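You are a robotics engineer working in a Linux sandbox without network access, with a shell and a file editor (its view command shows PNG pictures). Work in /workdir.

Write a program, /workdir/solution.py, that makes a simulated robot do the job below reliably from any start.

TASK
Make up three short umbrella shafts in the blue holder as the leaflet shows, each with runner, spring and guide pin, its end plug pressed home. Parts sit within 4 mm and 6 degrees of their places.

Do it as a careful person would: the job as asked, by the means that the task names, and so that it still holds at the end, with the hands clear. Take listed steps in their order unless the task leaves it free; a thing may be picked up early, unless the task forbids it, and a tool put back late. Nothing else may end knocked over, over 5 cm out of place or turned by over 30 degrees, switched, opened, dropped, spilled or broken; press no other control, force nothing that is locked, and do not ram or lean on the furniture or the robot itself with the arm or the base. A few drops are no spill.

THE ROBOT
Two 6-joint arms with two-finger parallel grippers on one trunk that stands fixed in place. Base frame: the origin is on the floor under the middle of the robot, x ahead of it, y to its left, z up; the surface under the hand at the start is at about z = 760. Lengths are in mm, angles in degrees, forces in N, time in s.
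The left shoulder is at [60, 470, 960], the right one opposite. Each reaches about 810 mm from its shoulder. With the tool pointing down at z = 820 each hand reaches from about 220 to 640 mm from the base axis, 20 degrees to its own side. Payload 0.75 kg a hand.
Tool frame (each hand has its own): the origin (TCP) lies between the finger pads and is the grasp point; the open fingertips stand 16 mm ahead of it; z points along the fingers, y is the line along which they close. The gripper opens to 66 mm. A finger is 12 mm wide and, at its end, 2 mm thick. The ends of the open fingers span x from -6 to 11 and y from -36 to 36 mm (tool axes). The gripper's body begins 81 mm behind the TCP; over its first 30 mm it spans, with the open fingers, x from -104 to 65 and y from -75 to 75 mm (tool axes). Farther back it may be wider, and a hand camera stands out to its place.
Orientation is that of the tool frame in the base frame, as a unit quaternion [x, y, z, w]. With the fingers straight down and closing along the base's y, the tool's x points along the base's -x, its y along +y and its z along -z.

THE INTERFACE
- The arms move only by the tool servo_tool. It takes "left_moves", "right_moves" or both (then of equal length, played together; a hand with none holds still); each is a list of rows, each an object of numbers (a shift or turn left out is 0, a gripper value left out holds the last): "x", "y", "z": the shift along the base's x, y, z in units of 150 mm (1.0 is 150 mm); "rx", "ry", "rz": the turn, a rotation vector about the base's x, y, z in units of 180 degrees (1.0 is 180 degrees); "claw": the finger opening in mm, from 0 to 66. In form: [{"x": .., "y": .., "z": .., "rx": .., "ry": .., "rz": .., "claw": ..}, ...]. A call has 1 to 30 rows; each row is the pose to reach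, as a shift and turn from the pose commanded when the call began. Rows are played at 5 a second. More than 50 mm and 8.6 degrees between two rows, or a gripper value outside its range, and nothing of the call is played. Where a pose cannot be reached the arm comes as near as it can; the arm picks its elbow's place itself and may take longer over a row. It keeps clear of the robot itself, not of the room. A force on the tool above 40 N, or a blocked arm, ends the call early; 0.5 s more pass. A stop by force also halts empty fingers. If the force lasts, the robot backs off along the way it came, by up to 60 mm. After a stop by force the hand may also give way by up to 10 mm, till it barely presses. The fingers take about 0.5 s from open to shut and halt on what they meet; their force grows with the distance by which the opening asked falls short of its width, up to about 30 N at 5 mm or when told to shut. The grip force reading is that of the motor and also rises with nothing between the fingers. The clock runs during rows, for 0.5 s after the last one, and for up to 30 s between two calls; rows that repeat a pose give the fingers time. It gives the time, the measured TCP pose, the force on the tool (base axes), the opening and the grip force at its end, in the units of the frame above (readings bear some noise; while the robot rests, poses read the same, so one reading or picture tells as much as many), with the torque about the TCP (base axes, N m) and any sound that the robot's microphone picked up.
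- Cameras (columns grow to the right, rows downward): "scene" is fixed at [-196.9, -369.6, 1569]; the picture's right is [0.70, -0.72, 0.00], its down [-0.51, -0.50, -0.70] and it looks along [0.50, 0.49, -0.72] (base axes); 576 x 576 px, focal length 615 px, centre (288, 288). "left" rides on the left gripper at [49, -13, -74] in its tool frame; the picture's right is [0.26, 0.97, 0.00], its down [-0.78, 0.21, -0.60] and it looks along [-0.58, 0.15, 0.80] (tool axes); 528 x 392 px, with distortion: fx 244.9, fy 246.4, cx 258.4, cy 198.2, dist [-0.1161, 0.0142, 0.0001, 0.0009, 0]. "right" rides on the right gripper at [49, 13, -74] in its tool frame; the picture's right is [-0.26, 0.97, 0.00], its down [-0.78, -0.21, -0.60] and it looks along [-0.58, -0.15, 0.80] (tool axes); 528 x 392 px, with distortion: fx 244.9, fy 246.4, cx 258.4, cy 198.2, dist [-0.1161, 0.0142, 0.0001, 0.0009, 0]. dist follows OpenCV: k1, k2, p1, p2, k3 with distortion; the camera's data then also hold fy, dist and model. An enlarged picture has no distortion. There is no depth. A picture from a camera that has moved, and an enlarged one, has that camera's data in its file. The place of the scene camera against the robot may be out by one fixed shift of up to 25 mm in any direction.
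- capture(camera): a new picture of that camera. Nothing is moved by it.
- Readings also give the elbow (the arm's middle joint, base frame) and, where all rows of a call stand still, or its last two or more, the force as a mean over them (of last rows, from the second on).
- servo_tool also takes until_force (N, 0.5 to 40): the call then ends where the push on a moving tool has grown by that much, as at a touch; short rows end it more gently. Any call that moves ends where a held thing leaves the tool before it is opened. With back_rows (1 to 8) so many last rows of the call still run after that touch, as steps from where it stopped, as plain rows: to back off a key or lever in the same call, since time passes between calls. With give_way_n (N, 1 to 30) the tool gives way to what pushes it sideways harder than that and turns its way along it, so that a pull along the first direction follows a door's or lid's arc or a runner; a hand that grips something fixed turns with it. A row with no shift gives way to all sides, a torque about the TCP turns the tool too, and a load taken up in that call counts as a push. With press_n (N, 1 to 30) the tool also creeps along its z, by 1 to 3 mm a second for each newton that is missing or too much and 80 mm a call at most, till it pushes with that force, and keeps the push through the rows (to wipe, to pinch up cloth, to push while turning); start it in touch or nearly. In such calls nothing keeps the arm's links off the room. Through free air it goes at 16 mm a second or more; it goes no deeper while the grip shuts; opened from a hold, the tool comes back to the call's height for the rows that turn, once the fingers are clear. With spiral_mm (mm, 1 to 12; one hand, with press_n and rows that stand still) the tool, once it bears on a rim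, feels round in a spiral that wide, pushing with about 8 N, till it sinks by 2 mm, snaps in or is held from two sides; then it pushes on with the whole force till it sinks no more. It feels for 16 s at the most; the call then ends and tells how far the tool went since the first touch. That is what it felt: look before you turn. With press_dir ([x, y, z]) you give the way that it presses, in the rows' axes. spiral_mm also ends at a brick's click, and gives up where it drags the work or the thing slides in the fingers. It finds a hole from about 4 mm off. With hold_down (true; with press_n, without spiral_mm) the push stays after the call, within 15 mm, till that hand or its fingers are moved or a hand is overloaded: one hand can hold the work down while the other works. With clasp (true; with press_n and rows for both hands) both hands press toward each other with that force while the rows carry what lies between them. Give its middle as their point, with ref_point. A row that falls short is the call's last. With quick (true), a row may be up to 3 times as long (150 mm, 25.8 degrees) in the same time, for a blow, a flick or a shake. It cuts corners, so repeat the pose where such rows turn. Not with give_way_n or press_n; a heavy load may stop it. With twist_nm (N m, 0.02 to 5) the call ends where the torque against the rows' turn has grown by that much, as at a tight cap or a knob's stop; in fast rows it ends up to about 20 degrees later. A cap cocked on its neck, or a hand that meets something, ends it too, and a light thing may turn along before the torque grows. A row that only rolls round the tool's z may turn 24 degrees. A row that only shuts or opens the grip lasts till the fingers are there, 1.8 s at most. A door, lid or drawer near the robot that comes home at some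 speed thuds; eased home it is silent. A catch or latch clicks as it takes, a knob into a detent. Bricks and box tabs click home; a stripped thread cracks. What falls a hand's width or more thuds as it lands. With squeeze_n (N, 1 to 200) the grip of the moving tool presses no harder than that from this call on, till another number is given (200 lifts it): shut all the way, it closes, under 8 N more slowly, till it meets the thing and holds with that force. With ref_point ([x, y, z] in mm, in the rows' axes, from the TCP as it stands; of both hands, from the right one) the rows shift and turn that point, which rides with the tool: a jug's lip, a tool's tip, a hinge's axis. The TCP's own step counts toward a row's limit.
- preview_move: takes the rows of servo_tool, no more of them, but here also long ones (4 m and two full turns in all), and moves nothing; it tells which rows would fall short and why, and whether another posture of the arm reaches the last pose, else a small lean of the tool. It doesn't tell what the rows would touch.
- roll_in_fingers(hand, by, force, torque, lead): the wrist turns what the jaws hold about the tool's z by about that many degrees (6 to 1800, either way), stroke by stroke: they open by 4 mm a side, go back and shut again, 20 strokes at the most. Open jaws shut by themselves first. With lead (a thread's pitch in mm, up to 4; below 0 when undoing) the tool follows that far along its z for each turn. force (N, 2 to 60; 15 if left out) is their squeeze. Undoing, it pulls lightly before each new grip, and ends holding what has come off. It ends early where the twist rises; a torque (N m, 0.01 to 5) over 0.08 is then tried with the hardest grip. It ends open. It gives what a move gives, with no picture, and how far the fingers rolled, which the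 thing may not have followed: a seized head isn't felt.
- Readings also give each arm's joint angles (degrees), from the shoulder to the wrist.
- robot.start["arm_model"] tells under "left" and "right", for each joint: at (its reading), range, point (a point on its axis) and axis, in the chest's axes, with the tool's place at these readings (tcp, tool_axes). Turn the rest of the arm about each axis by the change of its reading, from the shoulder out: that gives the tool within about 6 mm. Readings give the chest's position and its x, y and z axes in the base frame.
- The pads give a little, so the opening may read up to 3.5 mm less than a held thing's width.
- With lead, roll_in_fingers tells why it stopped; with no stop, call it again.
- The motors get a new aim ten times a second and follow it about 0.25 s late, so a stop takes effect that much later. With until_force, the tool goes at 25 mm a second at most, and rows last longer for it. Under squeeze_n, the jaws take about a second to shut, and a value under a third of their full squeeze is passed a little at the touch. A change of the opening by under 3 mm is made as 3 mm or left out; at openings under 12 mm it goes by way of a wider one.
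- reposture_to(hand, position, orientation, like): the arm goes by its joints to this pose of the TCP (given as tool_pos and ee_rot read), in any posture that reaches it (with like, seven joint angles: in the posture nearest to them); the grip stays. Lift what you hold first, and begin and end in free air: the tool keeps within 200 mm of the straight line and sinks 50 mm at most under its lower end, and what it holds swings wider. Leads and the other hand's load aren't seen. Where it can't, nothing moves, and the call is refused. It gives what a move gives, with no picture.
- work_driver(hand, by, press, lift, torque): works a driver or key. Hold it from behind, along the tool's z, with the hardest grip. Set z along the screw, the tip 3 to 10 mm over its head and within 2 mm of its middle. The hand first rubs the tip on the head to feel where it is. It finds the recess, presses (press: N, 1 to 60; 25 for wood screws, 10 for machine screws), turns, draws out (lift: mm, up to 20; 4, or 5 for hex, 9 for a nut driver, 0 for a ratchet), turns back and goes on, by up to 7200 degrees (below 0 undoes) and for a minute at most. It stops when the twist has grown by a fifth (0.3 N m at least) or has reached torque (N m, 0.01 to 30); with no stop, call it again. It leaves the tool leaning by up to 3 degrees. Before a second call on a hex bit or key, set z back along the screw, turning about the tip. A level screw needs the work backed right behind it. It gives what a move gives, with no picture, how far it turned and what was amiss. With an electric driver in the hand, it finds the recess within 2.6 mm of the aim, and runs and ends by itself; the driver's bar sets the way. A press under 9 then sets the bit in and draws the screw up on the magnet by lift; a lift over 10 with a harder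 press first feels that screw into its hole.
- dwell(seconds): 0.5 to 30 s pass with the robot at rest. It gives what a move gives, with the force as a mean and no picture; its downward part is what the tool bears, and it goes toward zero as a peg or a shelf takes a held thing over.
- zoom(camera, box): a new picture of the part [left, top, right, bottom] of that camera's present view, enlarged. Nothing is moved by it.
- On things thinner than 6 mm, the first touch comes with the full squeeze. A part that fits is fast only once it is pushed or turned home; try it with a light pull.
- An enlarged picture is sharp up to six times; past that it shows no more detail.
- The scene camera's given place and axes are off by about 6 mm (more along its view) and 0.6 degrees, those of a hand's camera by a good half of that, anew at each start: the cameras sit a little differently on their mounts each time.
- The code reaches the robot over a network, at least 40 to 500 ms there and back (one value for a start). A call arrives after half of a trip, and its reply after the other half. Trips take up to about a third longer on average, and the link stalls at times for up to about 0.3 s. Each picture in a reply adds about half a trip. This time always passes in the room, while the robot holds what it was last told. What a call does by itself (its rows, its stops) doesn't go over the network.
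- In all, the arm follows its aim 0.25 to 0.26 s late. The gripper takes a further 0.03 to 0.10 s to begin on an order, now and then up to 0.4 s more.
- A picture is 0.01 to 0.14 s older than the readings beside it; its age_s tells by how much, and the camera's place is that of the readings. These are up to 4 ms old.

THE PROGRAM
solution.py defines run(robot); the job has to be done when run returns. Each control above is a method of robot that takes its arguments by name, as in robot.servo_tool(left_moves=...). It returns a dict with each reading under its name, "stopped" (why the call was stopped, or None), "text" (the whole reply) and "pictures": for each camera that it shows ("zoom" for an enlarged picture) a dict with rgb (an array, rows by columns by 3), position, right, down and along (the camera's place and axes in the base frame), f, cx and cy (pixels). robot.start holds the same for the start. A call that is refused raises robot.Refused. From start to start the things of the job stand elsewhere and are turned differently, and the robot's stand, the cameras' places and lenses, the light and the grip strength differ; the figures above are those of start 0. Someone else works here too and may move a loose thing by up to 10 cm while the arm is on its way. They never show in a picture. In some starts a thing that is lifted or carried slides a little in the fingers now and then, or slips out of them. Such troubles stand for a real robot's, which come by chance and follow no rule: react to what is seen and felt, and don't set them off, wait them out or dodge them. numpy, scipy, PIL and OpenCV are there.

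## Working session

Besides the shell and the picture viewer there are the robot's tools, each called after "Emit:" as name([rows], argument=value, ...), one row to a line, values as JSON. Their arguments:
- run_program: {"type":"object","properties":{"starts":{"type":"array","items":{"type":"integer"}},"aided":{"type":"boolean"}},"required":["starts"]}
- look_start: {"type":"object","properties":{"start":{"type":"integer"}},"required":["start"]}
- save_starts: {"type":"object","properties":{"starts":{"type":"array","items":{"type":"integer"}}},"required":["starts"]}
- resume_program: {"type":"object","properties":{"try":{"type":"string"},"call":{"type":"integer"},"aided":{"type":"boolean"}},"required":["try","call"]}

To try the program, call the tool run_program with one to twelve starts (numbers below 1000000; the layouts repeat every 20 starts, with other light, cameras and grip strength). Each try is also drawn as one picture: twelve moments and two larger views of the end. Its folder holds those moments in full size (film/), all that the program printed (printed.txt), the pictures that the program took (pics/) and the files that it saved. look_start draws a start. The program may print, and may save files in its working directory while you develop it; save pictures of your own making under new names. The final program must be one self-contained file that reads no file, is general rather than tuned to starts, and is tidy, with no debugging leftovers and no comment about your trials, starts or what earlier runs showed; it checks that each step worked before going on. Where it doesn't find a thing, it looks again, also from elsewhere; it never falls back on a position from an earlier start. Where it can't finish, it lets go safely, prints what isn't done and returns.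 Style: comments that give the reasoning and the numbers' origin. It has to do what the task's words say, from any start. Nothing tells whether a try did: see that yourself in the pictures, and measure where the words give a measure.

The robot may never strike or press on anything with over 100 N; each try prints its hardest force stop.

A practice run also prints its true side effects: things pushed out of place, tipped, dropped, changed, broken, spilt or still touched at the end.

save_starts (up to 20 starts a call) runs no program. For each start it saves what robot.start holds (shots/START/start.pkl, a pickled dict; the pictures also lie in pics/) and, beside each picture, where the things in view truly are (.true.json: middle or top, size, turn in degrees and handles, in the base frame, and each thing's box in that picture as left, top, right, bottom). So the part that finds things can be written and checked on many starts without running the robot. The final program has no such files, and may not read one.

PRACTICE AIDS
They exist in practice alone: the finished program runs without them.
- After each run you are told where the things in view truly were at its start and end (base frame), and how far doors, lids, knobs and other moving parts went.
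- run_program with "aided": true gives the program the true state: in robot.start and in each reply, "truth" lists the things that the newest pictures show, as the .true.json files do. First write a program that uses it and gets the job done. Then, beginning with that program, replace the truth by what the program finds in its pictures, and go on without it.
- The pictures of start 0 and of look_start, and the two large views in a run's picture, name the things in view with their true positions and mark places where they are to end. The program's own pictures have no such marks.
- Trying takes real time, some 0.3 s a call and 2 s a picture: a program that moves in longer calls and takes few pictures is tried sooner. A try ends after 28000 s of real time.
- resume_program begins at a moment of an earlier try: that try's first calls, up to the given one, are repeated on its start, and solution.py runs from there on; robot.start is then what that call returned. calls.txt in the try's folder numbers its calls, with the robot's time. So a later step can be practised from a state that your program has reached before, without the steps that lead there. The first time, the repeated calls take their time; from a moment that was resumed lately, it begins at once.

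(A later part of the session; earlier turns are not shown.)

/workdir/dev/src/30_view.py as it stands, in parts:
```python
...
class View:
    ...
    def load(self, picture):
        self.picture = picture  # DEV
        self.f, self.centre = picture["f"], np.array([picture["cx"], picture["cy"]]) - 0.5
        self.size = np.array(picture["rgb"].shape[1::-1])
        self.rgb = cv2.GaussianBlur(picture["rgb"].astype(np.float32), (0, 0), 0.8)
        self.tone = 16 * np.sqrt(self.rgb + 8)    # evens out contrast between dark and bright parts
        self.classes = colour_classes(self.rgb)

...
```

```bash
cd /workdir; ls; ls dev dev/src runs; wc -l dev/src/*; cat dev/src/00_head.py dev/src/10_geom.py dev/src/20_arm.py
```

```text
dev
mont.py
pics
runs
shots
solution.py
start0
dev:
a1.py
a2.py
a3.py
a4.py
a5.py
base0.py
build.py
devlog.py
e1.py
e2.py
fit0.py
fit1.py
lib.py
off.py
src
t1.py

dev/src:
00_head.py
10_geom.py
20_arm.py
30_view.py
32_shapes.py
35_fit.py

runs:
002_start0
003_start0
004_start0
   18 dev/src/00_head.py
   86 dev/src/10_geom.py
  174 dev/src/20_arm.py
   82 dev/src/30_view.py
   53 dev/src/32_shapes.py
   81 dev/src/35_fit.py
  494 total
"""Makes up three short umbrella shafts in the blue holder, in the leaflet's order."""
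import itertools

import cv2
import numpy as np
from scipy.optimize import least_squares
from scipy.spatial import ConvexHull
from scipy.spatial.transform import Rotation

DEG = np.pi / 180
UP = np.array([0.0, 0.0, 1.0])
RNG = np.random.default_rng(0)


class Trouble(Exception):
    """A step did not work; the caller may look again and retry."""


# ---------------------------------------------------------------- geometry
# Poses are 4x4 matrices. Most helpers take stacks of them, so that thousands
# of candidate poses can be weighed at once.

def norm(v):
    return np.linalg.norm(v, axis=-1)


def unit(v):
    return v / np.maximum(norm(v), 1e-9)[..., None]


def vec(x, y, z):
    return np.stack(np.broadcast_arrays(x, y, z), -1).astype(float)


def turn(axis, angle):
    """Rotation about coordinate axis 0, 1 or 2."""
    R = np.zeros(np.shape(angle) + (3, 3))
    i, j = (axis + 1) % 3, (axis + 2) % 3
    R[..., axis, axis] = 1
    R[..., i, i] = R[..., j, j] = np.cos(angle)
    R[..., j, i] = np.sin(angle)
    R[..., i, j] = -np.sin(angle)
    return R


def rot(v):
    return Rotation.from_rotvec(v).as_matrix()


def rotvec(R):
    return Rotation.from_matrix(R).as_rotvec()


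def pose(R, p):
    T = np.zeros(np.broadcast_shapes(np.shape(R)[:-2], np.shape(p)[:-1]) + (4, 4))
    T[..., :3, :3], T[..., :3, 3], T[..., 3, 3] = R, p, 1
    return T


def shifted(T, d):
    return pose(T[..., :3, :3], T[..., :3, 3] + d)


def inv(T):
    R = np.swapaxes(T[..., :3, :3], -1, -2)
    return pose(R, -(R @ T[..., :3, 3:])[..., 0])


def apply(T, X):
    """Points X (n, 3) of the frame T, in its parent frame."""
    return np.asarray(X, float) @ np.swapaxes(T[..., :3, :3], -1, -2) + T[..., None, :3, 3]


def nudged(T, x):
    """T shifted by x[:3] and turned about its own origin by x[3:]."""
    return pose(rot(x[..., 3:]) @ T[..., :3, :3], T[..., :3, 3] + x[..., :3])


def gap(A, B):
    """The x for which nudged(B, x) is A."""
    return np.concatenate([A[..., :3, 3] - B[..., :3, 3],
                           rotvec(A[..., :3, :3] @ np.swapaxes(B[..., :3, :3], -1, -2))], -1)


def swing(a, b):
    """Rotation vector of the shortest turn from direction a to direction b."""
    c = np.cross(a, b)
    return unit(c) * np.arctan2(norm(c), np.sum(a * b, -1))[..., None]


def facing(heading, dip, spin=0.0):
    """Axes whose z has this compass heading and dips so far below the horizon.
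    With no spin, x (a hand's camera side) is the underside."""
    return turn(2, heading) @ turn(1, np.pi / 2 + dip) @ turn(2, spin)


def ramp(x, zero, one):
    return np.clip((x - zero) / (one - zero), 0, 1)


def grid(*axes):
    return [a.ravel() for a in np.meshgrid(*axes, indexing="ij")]


# -------------------------------------------------------------------- arms
# Joints: waist, shoulder, elbow, forearm roll, wrist pitch, hand spin. Lengths
# and the upper arm's crank are those of robot.start["arm_model"].
UPPER_ARM, FOREARM, HAND, CRANK = 305.85, 300.0, 199.7, 11.227 * DEG
# Inside the true ranges, and away from a straight elbow (11 degrees) and a
# straight wrist (0), near which servo_tool cannot follow rows accurately.
JOINT_LOW = np.array([-120, -60, 44, -150, 22, -168]) * DEG
JOINT_HIGH = np.array([120, 64, 150, 150, 120, 168]) * DEG
JOINT_LEVER = np.array([600, 600, 450, 150, 200, 70])   # mm of hand travel per radian


def weight_torques(q):
    """Rough torque (N m) that the arm's own weight puts on each joint."""
    fore, roll, pitch = q[..., 1] + q[..., 2], q[..., 3], q[..., 4]
    s, c = np.sin(fore), np.cos(fore)
    elbow = 3.7 * s + 0.7 * (c * np.cos(roll) * np.sin(pitch) + s * np.cos(pitch))
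    return np.stack([0 * s, 5.85 * np.sin(q[..., 1] + CRANK) + elbow, elbow,
                     -0.7 * s * np.sin(roll) * np.sin(pitch),
                     0.7 * (s * np.cos(roll) * np.cos(pitch) + c * np.sin(pitch)), 0 * s], -1)


class Chain:
    """Kinematics of one arm, from joint readings, with the errors of a real one."""
    # Expected size of each error: shoulder's place, lean of the stand, joint
    # zeros, bending per N m, link lengths, camera's seat on the hand.
    SPREAD = np.r_[[60, 60, 6], [0.1 * DEG] * 2, np.array([3, 0.7, 0.7, 3, 3, 3]) * DEG,
                   np.array([1e-3, 0.05, 0.1, 0.4, 0.4, 1e-3]) * DEG, [0.7] * 2,
                   [3] * 3, [0.4 * DEG] * 3]

    def __init__(self, shoulder, errors=np.zeros(len(SPREAD))):
        self.errors = errors
        self.base = pose(rot(np.r_[errors[3:5], 0]), shoulder + errors[:3])
        self.zero, self.bend = errors[5:11], errors[11:17]
        self.upper, self.fore = UPPER_ARM + errors[17], FOREARM + errors[18]
        self.seat = errors[19:]

    def links(self, q):
        """Elbow, wrist centre and tool pose."""
        q = q + self.zero + self.bend * weight_torques(q)
        waist = self.base[:3, :3] @ turn(2, q[..., 0])
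        elbow = self.base[:3, 3] + (waist @ turn(1, q[..., 1] + CRANK))[..., 2] * self.upper
        R = waist @ turn(1, q[..., 1] + q[..., 2])
        wrist = elbow + R[..., 2] * self.fore
        R = R @ turn(2, q[..., 3]) @ turn(1, q[..., 4]) @ turn(2, q[..., 5])
        return elbow, wrist, pose(R, wrist + R[..., 2] * HAND)

    def tool(self, q):
        return self.links(q)[2]

    def joints(self, T):
        """Readings at which the tool is at T, elbow up and wrist bent forward."""
        T = inv(self.base) @ T
        w = T[..., :3, 3] - T[..., :3, 2] * HAND
        d, u, f = norm(w), self.upper, self.fore
        waist, slope = np.arctan2(w[..., 1], w[..., 0]), np.arccos(w[..., 2] / d)
        shoulder = slope - np.arccos(np.clip((u * u + d * d - f * f) / (2 * u * d), -1, 1)) - CRANK
        fore = slope + np.arccos(np.clip((f * f + d * d - u * u) / (2 * f * d), -1, 1))
        M = np.swapaxes(turn(2, waist) @ turn(1, fore), -1, -2) @ T[..., :3, :3]
        q = np.stack([waist, shoulder, fore - shoulder, np.arctan2(M[..., 1, 2], M[..., 0, 2]),
                      np.arccos(np.clip(M[..., 2, 2], -1, 1)),
                      np.arctan2(M[..., 2, 1], -M[..., 2, 0])], -1) - self.zero
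        return q - self.bend * weight_torques(q - self.bend * weight_torques(q))


def joint_room(q):
    """How far (radians) the nearest joint is from its limit; below 0 is out of reach."""
    return np.minimum(q - JOINT_LOW, JOINT_HIGH - q).min(-1)


class Arm:
    """One arm: its readings, its calibration and moves that allow for its friction.

    A joint stays put until its command has crossed a dead band, and then trails
    it by half that band. `wound` tracks where in the band each command sits.
    """

    def __init__(self, robot, side):
        self.robot, self.side, self.other = robot, side, None
        self.sign = 1 if side == "right" else -1    # the left arm's axial joints count the other way
        start = robot.start
        shoulder = np.array([60.0, -470 * self.sign, 960])
        self.nominal = Chain(shoulder)
        self.read(start)
        self.mount = inv(self.nominal.tool(self.q)) @ camera_pose(start["pictures"][side])
        self.lens = start["pictures"][side]
        # Until the holder is seen, the bench frame is put in the middle of both arms' reach.
        self.shoulder = shoulder - [430, 0, 760]
        self.chain = Chain(self.shoulder)
        self.sightings = []
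        self.wound, self.band_scale = np.zeros(6), np.ones(6)
        self.claw = 66.0
        self.held = self.hold = None    # the part in the fingers, and its pose in the tool frame

    def read(self, reply):
        """Joint angles come rounded to 0.1 degree (1 mm at the hand); the tool's pose refines them."""
        a = np.radians(reply[self.side + "_joint angles"])
        q = np.delete(a, 2) * [self.sign, 1, 1, self.sign, 1, self.sign]
        T = pose(Rotation.from_quat(reply[self.side + "_ee_rot"]).as_matrix(), reply[self.side + "_tool_pos"])
        here = self.nominal.tool(q)
        noise = np.r_[[0.05] * 3, [0.035 * DEG] * 3]
        J = (gap(self.nominal.tool(q + 1e-5 * np.eye(6)), here) / 1e-5 / noise).T
        self.q = q + np.linalg.solve(J.T @ J + np.eye(6) / (0.03 * DEG) ** 2, J.T @ (gap(T, here) / noise))
        self.opening = reply[self.side + "_opening"]
        self.force = np.array(reply[self.side + "_force"])

    @property
    def T(self):
        return self.chain.tool(self.q)

    @property
    def camera(self):
        """The camera's pose in the tool frame."""
        return nudged(self.mount, self.chain.seat)

    def calibrate(self):
        """Fits the chain's errors to all sightings of the holder."""
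        q, seen, weight = (np.array(a) for a in zip(*self.sightings))

        def misfit(x):
            chain = Chain(self.shoulder, x * Chain.SPREAD)
            off = gap(chain.tool(q) @ nudged(self.mount, chain.seat) @ seen, np.eye(4))
            return np.r_[(weight @ off[..., None]).ravel(), x]

        best = least_squares(misfit, self.chain.errors / Chain.SPREAD, loss="soft_l1", f_scale=3)
        self.chain = Chain(self.shoulder, best.x * Chain.SPREAD)
        self.knowledge = best.jac.T @ best.jac
        return norm(best.fun[:6 * len(q)].reshape(-1, 6))

    def band(self, q):
        """Half the dead band of each joint."""
        return self.band_scale * np.array([0.18, 0.6, 0.45, 0.2, 0.25, 0.15]) * DEG + 0 * q

    def sag(self, q):
        return 0 * q

    def follow(self, path, claw=None, **stops):
        """Moves through these joint readings, one row each. False if the robot cut it short."""
        path = np.vstack([path, path[-1:]])    # a row at rest, so that the arm is still when read
        self.claw = self.claw if claw is None else float(claw)
        for first in range(0, len(path), 30):
            leg, start = path[first:first + 30], self.q
            wound, aims = self.wound, []
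            for before, q in zip(np.vstack([start, leg]), leg):
                wound = np.where(np.abs(q - before) > 1e-5, np.sign(q - before), wound)
                aims.append(q + self.sag(q) + wound * self.band(q))
            origin = self.nominal.tool(start + self.sag(start) + self.wound * self.band(start))
            steps = gap(self.nominal.tool(np.array(aims)), origin) / ([150] * 3 + [np.pi] * 3)
            rows = [dict(zip(("x", "y", "z", "rx", "ry", "rz"), s), claw=self.claw) for s in steps.tolist()]
            reply = self.robot.servo_tool(**{self.side + "_moves": rows}, **stops)
            self.read(reply)
            self.other.read(reply)
            LOG(kind='move', side=self.side, start=start, leg=leg, w0=self.wound, w1=wound, rows=steps, q=self.q, reply=reply, scale=self.band_scale.copy(), stops=stops)  # DEV
            self.wound = wound
            if reply["stopped"] or "out of reach" in reply["text"]:
                print('STOP', reply['text'])  # DEV
                return False
        return True

    def sweep(self, *postures, claw=None):
        """Goes through these postures on straight lines in joint space, easing in and out."""
        path = []
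        for a, b in zip((self.q,) + postures, postures):
            for n in itertools.count(2):
                leg = a + (b - a) * (0.5 - 0.5 * np.cos(np.linspace(0, np.pi, n + 1)))[:, None]
                T = self.nominal.tool(leg)
                step = gap(T[1:], T[:-1])
                # A row may be 50 mm and 8.6 degrees; the rest is kept for the dead bands.
                if (norm(step[:, :3]).max() < 32 and norm(step[:, 3:]).max() < 6.3 * DEG
                        and np.abs(np.diff(leg, axis=0)).max() < 9 * DEG):
                    break
            path.extend(leg[1:])
        return self.follow(path, claw)
```

```bash
cd /workdir/dev; cat src/30_view.py src/32_shapes.py src/35_fit.py build.py devlog.py off.py t1.py
```

```text
# ---------------------------------------------------------------- pictures

def camera_pose(picture):
    axes = np.array([picture["right"], picture["down"], picture["along"]]).T
    return pose(Rotation.from_matrix(axes).as_matrix(), picture["position"])


def lens_pixels(lens, X):
    """Where camera-frame points fall in a hand camera's plain (distorted) picture."""
    v = X[..., :2] / np.maximum(X[..., 2:], 1)
    r2 = np.minimum(np.sum(v * v, -1, keepdims=True), 4)
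    v = v * (1 + lens["dist"][0] * r2 + lens["dist"][1] * r2 * r2)
    return v * [lens["f"], lens["fy"]] + [lens["cx"], lens["cy"]]


def sample(image, u):
    flat = u.reshape(-1, u.shape[-2], 2).astype(np.float32)
    parts = [cv2.remap(image, flat[i:i + 30000], None, cv2.INTER_LINEAR, borderMode=cv2.BORDER_REPLICATE)
             for i in range(0, len(flat), 30000)]
    return np.concatenate(parts).reshape(u.shape[:-1] + image.shape[2:])


BLUE, DARK, BLACK, PALE, WOOD = range(5)


def colour_classes(rgb):
    """How much (0 to 1) each pixel looks like each class. The bench and the racks
    are warm, the holder is cold, and all parts are neutral; black parts also shine."""
    r, g, b = np.moveaxis(rgb, -1, 0)
    warmth = (r - b) / (r + b + 30)
    light = rgb.max(-1)
    neutral = ramp(warmth, 0.2, 0.1) * ramp(warmth, -0.3, -0.18)
    return np.stack([ramp(warmth, -0.1, -0.25),
                     ramp(light, 110, 60) * ramp(np.abs(warmth), 0.45, 0.3),
                     np.maximum(neutral, ramp(light, 48, 30)),
                     neutral * ramp(light, 35, 65),
                     ramp((g - b) / (r - b + 3), 0.42, 0.54) * ramp(warmth, 0.1, 0.18)], -1).astype(np.float32)


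class View:
    """An enlarged (hence undistorted) picture of these points by an arm's camera."""

    def __init__(self, arm, points):
        self.arm, self.q, self.opening = arm, arm.q, arm.opening
        self.place()
        size = np.array(arm.lens["rgb"].shape[1::-1], float)
        u = np.clip(lens_pixels(arm.lens, apply(inv(self.T), points)), 0, size)
        half = size / 2 * np.clip((np.ptp(u, axis=0) / size).max(), 1 / 6, 1)
        middle = np.clip((u.min(0) + u.max(0)) / 2, half, size - half)
        box = np.r_[middle - half, middle + half].round(1).tolist()
        self.load(arm.robot.zoom(camera=arm.side, box=box)["pictures"]["zoom"])
        LOGVIEW(self)  # DEV

    def place(self):
        """Takes the camera's pose from the arm's present calibration."""
        self.tool = self.arm.chain.tool(self.q)
        self.T = self.tool @ self.arm.camera

    def load(self, picture):
        self.picture = picture  # DEV
        self.f, self.centre = picture["f"], np.array([picture["cx"], picture["cy"]]) - 0.5
        self.size = np.array(picture["rgb"].shape[1::-1])
        self.rgb = cv2.GaussianBlur(picture["rgb"].astype(np.float32), (0, 0), 0.8)
        self.tone = 16 * np.sqrt(self.rgb + 8)    # evens out contrast between dark and bright parts
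        self.classes = colour_classes(self.rgb)

    def project(self, X):
        v = (X - self.T[:3, 3]) @ self.T[:3, :3]
        return v[..., :2] / np.maximum(v[..., 2:], 1) * self.f + self.centre

    def scale(self, point):
        """Pixels per mm at this point."""
        return self.f / max((point - self.T[:3, 3]) @ self.T[:3, 2], 1)

    def shows(self, X):
        """Which points are in the picture and not behind the hand's own fingers."""
        u = self.project(X)
        inside = np.all((u > 3) & (u < self.size - 4), -1)
        return inside & ~behind_fingers(self.arm.camera[:3, 3], (X - self.tool[:3, 3]) @ self.tool[:3, :3],
                                        self.opening)


# ------------------------------------------------------------------ shapes
# A shape's edges(eye) gives the edge points that an eye in its frame sees, with
# their tangents, their outward directions and the colour on their inner side.

def ring(centre, radius, colour, spacing=2.0):
    a = np.linspace(0, 2 * np.pi, max(10, int(2 * np.pi * radius / spacing)), endpoint=False)
    out = vec(np.cos(a), np.sin(a), 0)
    return centre + radius * out, np.cross(UP, out), out, np.full(len(a), colour)


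def stroke(a, b, outward, colour, spacing=2.0):
    n = max(2, int(norm(b - a) / spacing))
    X = a + (b - a) * (np.arange(n)[:, None] + 0.5) / n
    return X, np.tile(unit(b - a), (n, 1)), np.tile(outward, (n, 1)), np.full(n, colour)


def through_cylinder(X, eye, radius, low, high):
    """Which sight lines from X to the eye cross a cylinder round the z axis."""
    d = eye - X + 1e-9
    a, b = np.sum(d[..., :2] ** 2, -1), np.sum(X[..., :2] * d[..., :2], -1)
    root = np.sqrt(np.maximum(b * b - a * (np.sum(X[..., :2] ** 2, -1) - radius ** 2), 0))
    z0, z1 = (low - X[..., 2]) / d[..., 2], (high - X[..., 2]) / d[..., 2]
    return (np.maximum(np.maximum((-b - root) / a, np.minimum(z0, z1)), 0)
            < np.minimum(np.minimum((root - b) / a, np.maximum(z0, z1)), 1))


SOCKETS = vec(0, [-70, 0, 70], 0)
PLATE_TOP, SOCKET_TOP = 8.0, 36.0


class Holder:
    """The blue holder: a bevelled 52 x 210 x 8 plate, four screws and three steel sockets."""
    corners = vec(*grid([-30, 30], [-110, 110], [0, 36]))

    def edges(self, eye):
        low = [ring(vec(x, y, 8.35), 3.94, DARK) for x in (-18, 18) for y in (-97, 97)]
        for s in (-1, 1):    # the plate's outline is its foot on the near sides, its top on the far ones
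            x, z = (25.75, 0.8) if s * eye[0] > 26 else (25.95, 7.2)
            low.append(stroke(vec(s * x, -102, z), vec(s * x, 102, z), vec(s, 0, 0), BLUE, 4))
            y, z = (104.95, 0.8) if s * eye[1] > 105 else (105.1, 7.2)
            low.append(stroke(vec(-23, s * y, z), vec(23, s * y, z), vec(0, s, 0), BLUE, 3))
        low = [np.concatenate(a) for a in zip(*low)]
        seen = ~np.any([through_cylinder(low[0] - s, eye - s, 15, 0, SOCKET_TOP) for s in SOCKETS], 0)
        rims = [ring(s + 35.62 * UP, 13.91, PALE) for s in SOCKETS]
        bores = [ring(s + 34.22 * UP, 7.17, DARK) for s in SOCKETS]
        return [np.concatenate(a) for a in zip([a[seen] for a in low], *rims, *bores)]


def behind_fingers(eye, X, opening):
    d = X - eye
    return (d[..., 0] < -0.4 * d[..., 2])


# ------------------------------------------------------------ edge fitting

def edge_profiles(shape, T, view, reach, others):
    """Looks across each visible edge of a shape at T, `reach` mm to both sides.

    Returns how each edge point would move (in search steps) as T is nudged, how
    much the picture looks like that edge at each step, and a step's length in pixels.
    """
    eye = view.T[:3, 3]
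    X, tangent, outward, colour = shape.edges(apply(inv(T), [eye])[0])
    X, tangent, outward = apply(T, X), tangent @ T[:3, :3].T, outward @ T[:3, :3].T
    keep = view.shows(X)
    for other in others:
        keep &= ~other.hides(X, eye)
    if keep.sum() < 5:
        return np.zeros((0, 6)), np.zeros((0, 2 * STEPS + 1)), np.zeros(0)
    X, tangent, outward, colour = X[keep], tangent[keep], outward[keep], colour[keep]
    u = view.project(X)
    along = unit(view.project(X + 0.01 * tangent) - u)
    across = along[:, ::-1] * [-1, 1]
    across *= np.sign(np.sum(across * (view.project(X + 0.01 * outward) - u), 1) + 1e-12)[:, None]
    pull = np.stack([np.sum((view.project(X + 0.01 * e) - u) * across, 1) / 0.01 for e in np.eye(3)], 1)
    step = np.maximum(reach * norm(pull), 3) / STEPS
    line = u[:, None] + np.arange(-STEPS, STEPS + 1)[:, None] * (across * step[:, None])[:, None]
    half = (across * np.maximum(step, 1.1)[:, None])[:, None]
    change = sum(sample(view.tone, line + k * along[:, None] + half)
                 - sample(view.tone, line + k * along[:, None] - half) for k in (-2, 0, 2)) / 3
    contrast = np.maximum(norm(change) - 4, 0)    # 4 is the cameras' grain
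    inner, outer = (np.take_along_axis(colour_classes(sample(view.rgb, line + k * half)),
                                       colour[:, None, None], 2)[..., 0] for k in (-2, 2))
    # The shape's colour must be on the inside, and is better not on the outside too.
    fits = cv2.dilate(inner * (1 - 0.5 * outer), np.ones((1, 5), np.uint8))
    score = contrast / (contrast + 14) * (0.15 + 0.85 * fits)
    view.drawn = (u, across, step, score)  # DEV
    return np.c_[pull, np.cross(X - T[:3, 3], pull)] / step[:, None], score, step


STEPS = 12


def fit_shape(shape, T, spread, views, others=(), reaches=(4, 2, 1, 0.6)):
    """Fits a shape's pose to its edges in these views, starting from T.

    `spread` is the expected error of T (mm and radians, as in nudged). Returns the
    pose, its information matrix and the share of visible edge points that agree.
    """
    start, spread = T, np.asarray(spread, float)
    prior = np.diag(spread ** -2.0)
    for reach in reaches:
        J, score, step = (np.concatenate(a) for a in zip(*(edge_profiles(shape, T, v, reach, others)
                                                           for v in views)))
        if len(J) < 12:
            return start, prior, 0.0
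        rows, offset, x = np.arange(len(J)), gap(T, start), np.zeros(6)
        if reach > 1.5:
            # Far out, the nearest edge is often a wrong one: try many poses and keep the best.
            cover = np.linalg.inv(prior + J.T @ J / len(J) / (0.4 * STEPS) ** 2)
            for width in (2.0, 1.2, 0.7):
                trials = x + RNG.standard_normal((500, 6)) @ np.linalg.cholesky(cover).T * width / 2
                soft = cv2.GaussianBlur(np.pad(score, ((0, 0), (1, 1))), (13, 1), width)
                soft[:, [0, -1]] = 0
                at = np.clip(np.rint(trials @ J.T).astype(int) + STEPS + 1, 0, 2 * STEPS + 2)
                merit = soft[rows, at].mean(1) - 0.002 * np.sum(((offset + trials) / spread) ** 2, 1)
                x = trials[np.argsort(-merit)[:6]].mean(0)
        left, mid, right = score[:, :-2], score[:, 1:-1], score[:, 2:]
        peak = np.where((mid >= left) & (mid > right), mid, 0)
        where = np.arange(1 - STEPS, STEPS) + np.clip(
            0.5 * (left - right) / np.minimum(left - 2 * mid + right, -1e-9), -0.5, 0.5)
        noise = np.maximum(0.6 / step, 0.7)    # in steps
        for _ in range(6):
            miss = where - (J @ x)[:, None]
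            pick = np.argmax(peak / (1 + (miss / (4 * noise[:, None])) ** 2), 1)
            miss, strength = miss[rows, pick], ramp(peak[rows, pick], 0.08, 0.45)
            weight = strength / (1 + (miss / noise) ** 2) / noise ** 2
            # Neighbouring points share their errors, so each counts for a fifth.
            info = J.T @ (J * weight[:, None]) / 5
            x = x + np.linalg.solve(info + prior, J.T @ (weight * miss) / 5 - prior @ (offset + x))
        T = nudged(T, x)
    return T, info + prior, float(np.mean(strength * (np.abs(miss) < 2 * noise)))


import glob,sys,re
# build.py final | dev [extra files]
files=sorted(glob.glob('/workdir/dev/src/*.py'))
parts=[open(f).read() for f in files]
lib=parts[0]+open('/workdir/dev/devlog.py').read()+''.join(parts[1:])
open('/workdir/dev/lib.py','w').write(lib)
if len(sys.argv)>1:
    if sys.argv[1]=='final':
        s=''.join(l for l in ''.join(parts).splitlines(True) if '# DEV' not in l).rstrip()+'\n'
    else: s=lib+''.join(open(f).read() for f in sys.argv[2:])
    compile(s,'solution.py','exec'); open('/workdir/solution.py','w').write(s)
# DEV logging
import pickle as _pk, time as _tm
_LOGF = [None]; _NV = [0]
def LOG(**k):
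    if _LOGF[0] is None: _LOGF[0] = open('log.pkl', 'wb')
    _pk.dump(k, _LOGF[0]); _LOGF[0].flush()
def LOGVIEW(v):
    v.id = _NV[0]; _NV[0] += 1
    p = dict(v.picture); p['rgb'] = cv2.imencode('.png', p['rgb'])[1].tobytes()
    LOG(kind='view', id=v.id, side=v.arm.side, q=v.q, opening=v.opening, tool=v.tool, T=v.T, picture=p, camera=v.arm.camera,
        other=(v.arm.other.T, v.arm.other.opening, v.arm.other.q), errors=v.arm.chain.errors, mount=v.arm.mount)


import subprocess,sys; subprocess.run([sys.executable,'/workdir/dev/build.py'],check=True)
import lib, pickle, glob, types, time, json
from lib import *
from PIL import Image
lib.LOG=lambda **k:None
np.set_printoptions(precision=2,suppress=True,linewidth=220)
def rundir(r): return glob.glob(f'/workdir/runs/{int(r):03d}_*')[0]
def load(r):
    out=[]
    with open(rundir(r)+'/log.pkl','rb') as f:
        while True:
            try: out.append(pickle.load(f))
            except EOFError: return out
LENS={h:p for h,p in pickle.load(open('/workdir/shots/0/start.pkl','rb'))['pictures'].items()}
def mkview(e):
    v=View.__new__(View); v.arm=types.SimpleNamespace(camera=e['camera'],side=e['side'],lens=LENS[e['side']]); v.q=e['q']; v.opening=e['opening']; v.tool=e['tool']; v.T=e['T']; v.id=e['id']; v.e=e
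    p=dict(e['picture']); p['rgb']=cv2.imdecode(np.frombuffer(p['rgb'],np.uint8),1); v.load(p); return v
def views(L): return [e for e in L if e['kind']=='view']
def canvas(v,k=1,gamma=1):
    im=v.picture['rgb']
    if gamma!=1: im=(255*(im/255.)**gamma).astype(np.uint8)
    im=cv2.resize(im,None,fx=k,fy=k,interpolation=cv2.INTER_CUBIC); cv2.putText(im,str(v.id),(4,16),0,.5,(255,255,0),1); return im
def dots(im,v,X,col=(0,255,0),r=0):
    k=im.shape[1]/v.size[0]
    for u in (v.project(np.asarray(X,float))+.5)*k-.5:
        if np.abs(u).max()<5000: cv2.circle(im,tuple(np.round(u).astype(int).tolist()),r,col,-1)
    return im
def outline(im,v,shape,T,col=(0,255,0),r=0):
    X=apply(T,shape.edges(apply(inv(T),[v.T[:3,3]])[0])[0]); return dots(im,v,X[v.shows(X)],col,r)
def mont(ims,n,name='/tmp/a.png'):
    h=max(i.shape[0] for i in ims);w=max(i.shape[1] for i in ims)
    M=np.zeros((h*((len(ims)+n-1)//n),w*min(n,len(ims)),3),np.uint8)
    for k,i in enumerate(ims):
        if i.ndim==2: i=np.repeat(np.clip(i*255,0,255).astype(np.uint8)[...,None],3,2)
        M[k//n*h:k//n*h+i.shape[0],k%n*w:k%n*w+i.shape[1]]=i
    Image.fromarray(M).save(name)
from off import *
import base0
L=pickle.load(open('../runs/004_start0/log.pkl','rb'))
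rob=types.SimpleNamespace(start=L[0]['r'])
def find_plate(view):
    xs,ys=np.arange(-250,251,2.),np.arange(-350,351,2.)
    X=vec(xs[:,None],ys,PLATE_TOP); blue=(sample(view.classes[...,BLUE].copy(),view.project(X))*view.shows(X)).astype(np.float32)
    best=(-9,)
    K=vec(np.arange(-90,91,2.)[:,None],np.arange(-130,131,2.),0)
    for yaw in np.arange(-24,25,2)*DEG:
        d=(np.abs(K@turn(2,yaw))[...,:2]-[26,105]).max(-1); a=d<0; b=(d>3)&(d<16)
        S=cv2.filter2D(blue,-1,(a/a.sum()-b/b.sum()).astype(np.float32),borderType=cv2.BORDER_CONSTANT)
        if S.max()>best[0]: best=S.max(),pose(turn(2,yaw),X.reshape(-1,3)[S.argmax()]*[1,1,0])
    return best
for h in ('right','left'):
    arm=Arm(rob,h)
    for e in L:
        if e['kind']=='pic' and e['tag']=='cal' and e['c']==h:
            arm.read(e['r']); v=View.__new__(View); v.arm=arm;v.q=arm.q;v.opening=66;v.place();v.load(e['p'])
            t=time.time(); s,T0=find_plate(v)
            if len(arm.sightings)>2: T0=np.eye(4)
            T,info,share=fit_shape(Holder(),T0,[5,5,10,4*DEG,4*DEG,2*DEG],[v],reaches=(8,6,3,2,1,.6))
            print(h,round(s,2),round(share,2),gap(T,np.eye(4))/([1]*3+[DEG]*3),np.sqrt(np.diag(np.linalg.inv(info)))/([1]*3+[DEG]*3),round(time.time()-t,2))
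            if share>.6:
                cov=np.linalg.inv(info)+np.diag([.05]*3+[.03*DEG]*3)**2
                arm.sightings.append((arm.q,inv(v.T)@T,np.linalg.cholesky(np.linalg.inv(cov)).T)); r=arm.calibrate()
    e=arm.chain.errors;print(r,e[:3],e[3:17]/DEG,e[17:22],e[22:]/DEG)
```

View /workdir/start0/pics/000_scene.png

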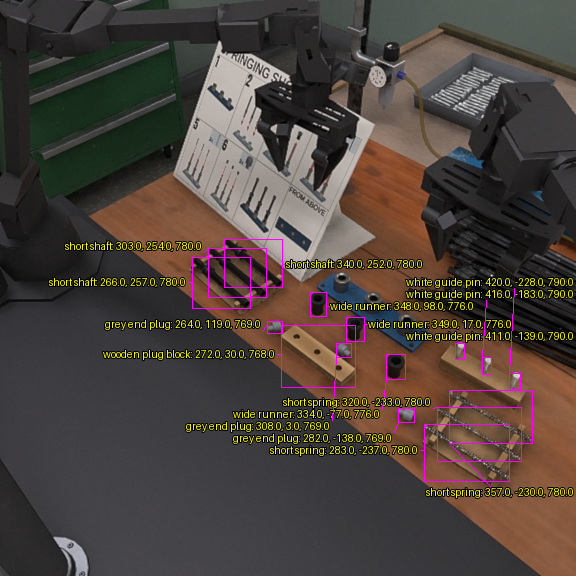

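```bash
cd /workdir; ls shots/0 shots/0/pics; python3 - <<'E'
import json,glob
for f in sorted(glob.glob('shots/0/pics/*.true.json')):
    print(f); d=json.load(open(f)); print(json.dumps(d)[:1500])
E
cat mont.py; python3 mont.py /tmp/a.png 4 shots/{0,1,2,3,4,5,6,7}/pics/000_{left,right}.png; ls runs/004_start0 runs/004_start0/pics | head -80
```

```text
shots/0:
pics
start.pkl

shots/0/pics:
000_left.json
000_left.png
000_left.true.json
000_right.json
000_right.png
000_right.true.json
000_scene.json
000_scene.png
000_scene.true.json
shots/0/pics/000_left.true.json
{"time_s": 0.0, "things": [{"name": "short shaft", "centre": [266.0, 257.0, 780.0], "size": [21.0, 21.0, 150.0], "yaw": -4.0, "tilt": 90, "foot_top_z": [767.0, 794.0], "box": [314, 37, 416, 95]}, {"name": "wide runner", "centre": [348.0, 98.0, 776.0], "size": [28.0, 28.0, 32.0], "yaw": 176.0, "tilt": 0, "foot_top_z": [760.0, 792.0], "box": [223, 82, 245, 105]}, {"name": "short spring", "centre": [283.0, -237.0, 780.0], "size": [9.0, 9.0, 128.0], "yaw": 5.0, "tilt": 90, "foot_top_z": [774.0, 786.0]}, {"name": "white guide pin", "centre": [411.0, -139.0, 790.0], "size": [9.0, 9.0, 52.0], "yaw": -84.0, "tilt": 2, "foot_top_z": [764.0, 816.0], "box": [46, 96, 68, 106]}, {"name": "short shaft", "centre": [303.0, 254.0, 780.0], "size": [21.0, 21.0, 150.0], "yaw": -4.0, "tilt": 90, "foot_top_z": [767.0, 794.0], "box": [302, 67, 401, 119]}, {"name": "wide runner", "centre": [349.0, 17.0, 776.0], "size": [28.0, 28.0, 32.0], "yaw": 81.0, "tilt": 0, "foot_top_z": [760.0, 792.0], "box": [162, 66, 188, 90]}, {"name": "short spring", "centre": [320.0, -233.0, 780.0], "size": [9.0, 9.0, 128.0], "yaw": 5.0, "tilt": 90, "foot_top_z": [774.0, 786.0], "box": [-13, 2, 48, 32]}, {"name": "white guide pin", "centre": [416.0, -183.0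, 790.0], "size": [9.0, 9.0, 52.0], "yaw": -84.0, "tilt": 2, "foot_top_z": [764.0, 816.0], "box": [18, 93, 41, 103]}, {"name": "short shaft", "centre": [340.0, 252.0, 780.0], "size": [21.0, 21.0, 150.0], "yaw": -4.0, "tilt": 90, "foot_top_z": [767.0, 794.0], "box": [291,
shots/0/pics/000_right.true.json
{"time_s": 0.0, "things": [{"name": "short shaft", "centre": [266.0, 257.0, 780.0], "size": [21.0, 21.0, 150.0], "yaw": -4.0, "tilt": 90, "foot_top_z": [767.0, 794.0]}, {"name": "wide runner", "centre": [348.0, 98.0, 776.0], "size": [28.0, 28.0, 32.0], "yaw": 176.0, "tilt": 0, "foot_top_z": [760.0, 792.0], "box": [414, 43, 446, 68]}, {"name": "short spring", "centre": [283.0, -237.0, 780.0], "size": [9.0, 9.0, 128.0], "yaw": 5.0, "tilt": 90, "foot_top_z": [774.0, 786.0], "box": [151, 49, 234, 93]}, {"name": "white guide pin", "centre": [411.0, -139.0, 790.0], "size": [9.0, 9.0, 52.0], "yaw": -84.0, "tilt": 2, "foot_top_z": [764.0, 816.0], "box": [279, 135, 287, 148]}, {"name": "short shaft", "centre": [303.0, 254.0, 780.0], "size": [21.0, 21.0, 150.0], "yaw": -4.0, "tilt": 90, "foot_top_z": [767.0, 794.0], "box": [478, -11, 531, 21]}, {"name": "wide runner", "centre": [349.0, 17.0, 776.0], "size": [28.0, 28.0, 32.0], "yaw": 81.0, "tilt": 0, "foot_top_z": [760.0, 792.0], "box": [363, 58, 392, 81]}, {"name": "short spring", "centre": [320.0, -233.0, 780.0], "size": [9.0, 9.0, 128.0], "yaw": 5.0, "tilt": 90, "foot_top_z": [774.0, 786.0], "box": [165, 77, 244, 116]}, {"name": "white guide pin", "centre": [416.0, -183.0, 790.0], "size": [9.0, 9.0, 52.0], "yaw": -84.0, "tilt": 2, "foot_top_z": [764.0, 816.0], "box": [251, 145, 257, 158]}, {"name": "short shaft", "centre": [340.0, 252.0, 780.0], "size": [21.0, 21.0, 150.0], "yaw": -4.0, "tilt": 90, "foot_top_z": [767.0, 794.0],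 "box
shots/0/pics/000_scene.true.json
{"time_s": 0.0, "things": [{"name": "short shaft", "centre": [266.0, 257.0, 780.0], "size": [21.0, 21.0, 150.0], "yaw": -4.0, "tilt": 90, "foot_top_z": [767.0, 794.0], "box": [192, 257, 250, 308]}, {"name": "wide runner", "centre": [348.0, 98.0, 776.0], "size": [28.0, 28.0, 32.0], "yaw": 176.0, "tilt": 0, "foot_top_z": [760.0, 792.0], "box": [310, 292, 326, 316]}, {"name": "short spring", "centre": [283.0, -237.0, 780.0], "size": [9.0, 9.0, 128.0], "yaw": 5.0, "tilt": 90, "foot_top_z": [774.0, 786.0], "box": [424, 424, 509, 481]}, {"name": "white guide pin", "centre": [411.0, -139.0, 790.0], "size": [9.0, 9.0, 52.0], "yaw": -84.0, "tilt": 2, "foot_top_z": [764.0, 816.0], "box": [455, 343, 464, 359]}, {"name": "short shaft", "centre": [303.0, 254.0, 780.0], "size": [21.0, 21.0, 150.0], "yaw": -4.0, "tilt": 90, "foot_top_z": [767.0, 794.0], "box": [208, 248, 266, 297]}, {"name": "wide runner", "centre": [349.0, 17.0, 776.0], "size": [28.0, 28.0, 32.0], "yaw": 81.0, "tilt": 0, "foot_top_z": [760.0, 792.0], "box": [346, 317, 364, 341]}, {"name": "short spring", "centre": [320.0, -233.0, 780.0], "size": [9.0, 9.0, 128.0], "yaw": 5.0, "tilt": 90, "foot_top_z": [774.0, 786.0], "box": [437, 407, 521, 461]}, {"name": "white guide pin", "centre": [416.0, -183.0, 790.0], "size": [9.0, 9.0, 52.0], "yaw": -84.0, "tilt": 2, "foot_top_z": [764.0, 816.0], "box": [482, 357, 491, 374]}, {"name": "short shaft", "centre": [340.0, 252.0, 780.0], "size": [21.0, 21.0, 150.0], "yaw": -4.0, "tilt": 9
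import sys
from PIL import Image
out=sys.argv[1]; n=int(sys.argv[2]); ims=[Image.open(f).convert('RGB') for f in sys.argv[3:]]
w=max(i.width for i in ims); h=max(i.height for i in ims)
M=Image.new('RGB',(w*n,h*((len(ims)+n-1)//n)))
for k,i in enumerate(ims): M.paste(i,(w*(k%n),h*(k//n)))
M.save(out)
runs/004_start0:
calls.txt
film
film.png
log.pkl
pics
printed.txt
solution.py

runs/004_start0/pics:
000_left.json
000_left.png
000_right.json
000_right.png
000_scene.json
000_scene.png
076_zoom.json
076_zoom.png
079_zoom.json
079_zoom.png
081_zoom.json
081_zoom.png
084_zoom.json
084_zoom.png
085_right.json
085_right.png
087_zoom.json
087_zoom.png
090_zoom.json
090_zoom.png
093_zoom.json
093_zoom.png
095_zoom.json
095_zoom.png
097_right.json
097_right.png
099_zoom.json
099_zoom.png
102_zoom.json
102_zoom.png
104_zoom.json
104_zoom.png
107_zoom.json
107_zoom.png
108_right.json
108_right.png
110_zoom.json
110_zoom.png
113_zoom.json
113_zoom.png
115_zoom.json
115_zoom.png
118_zoom.json
118_zoom.png
119_right.json
119_right.png
121_zoom.json
121_zoom.png
123_zoom.json
123_zoom.png
126_zoom.json
126_zoom.png
128_zoom.json
128_zoom.png
129_right.json
129_right.png
132_zoom.json
132_zoom.png
134_zoom.json
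134_zoom.png
136_zoom.json
136_zoom.png
139_zoom.json
139_zoom.png
140_right.json
140_right.png
142_zoom.json
142_zoom.png
144_zoom.json
144_zoom.png
```

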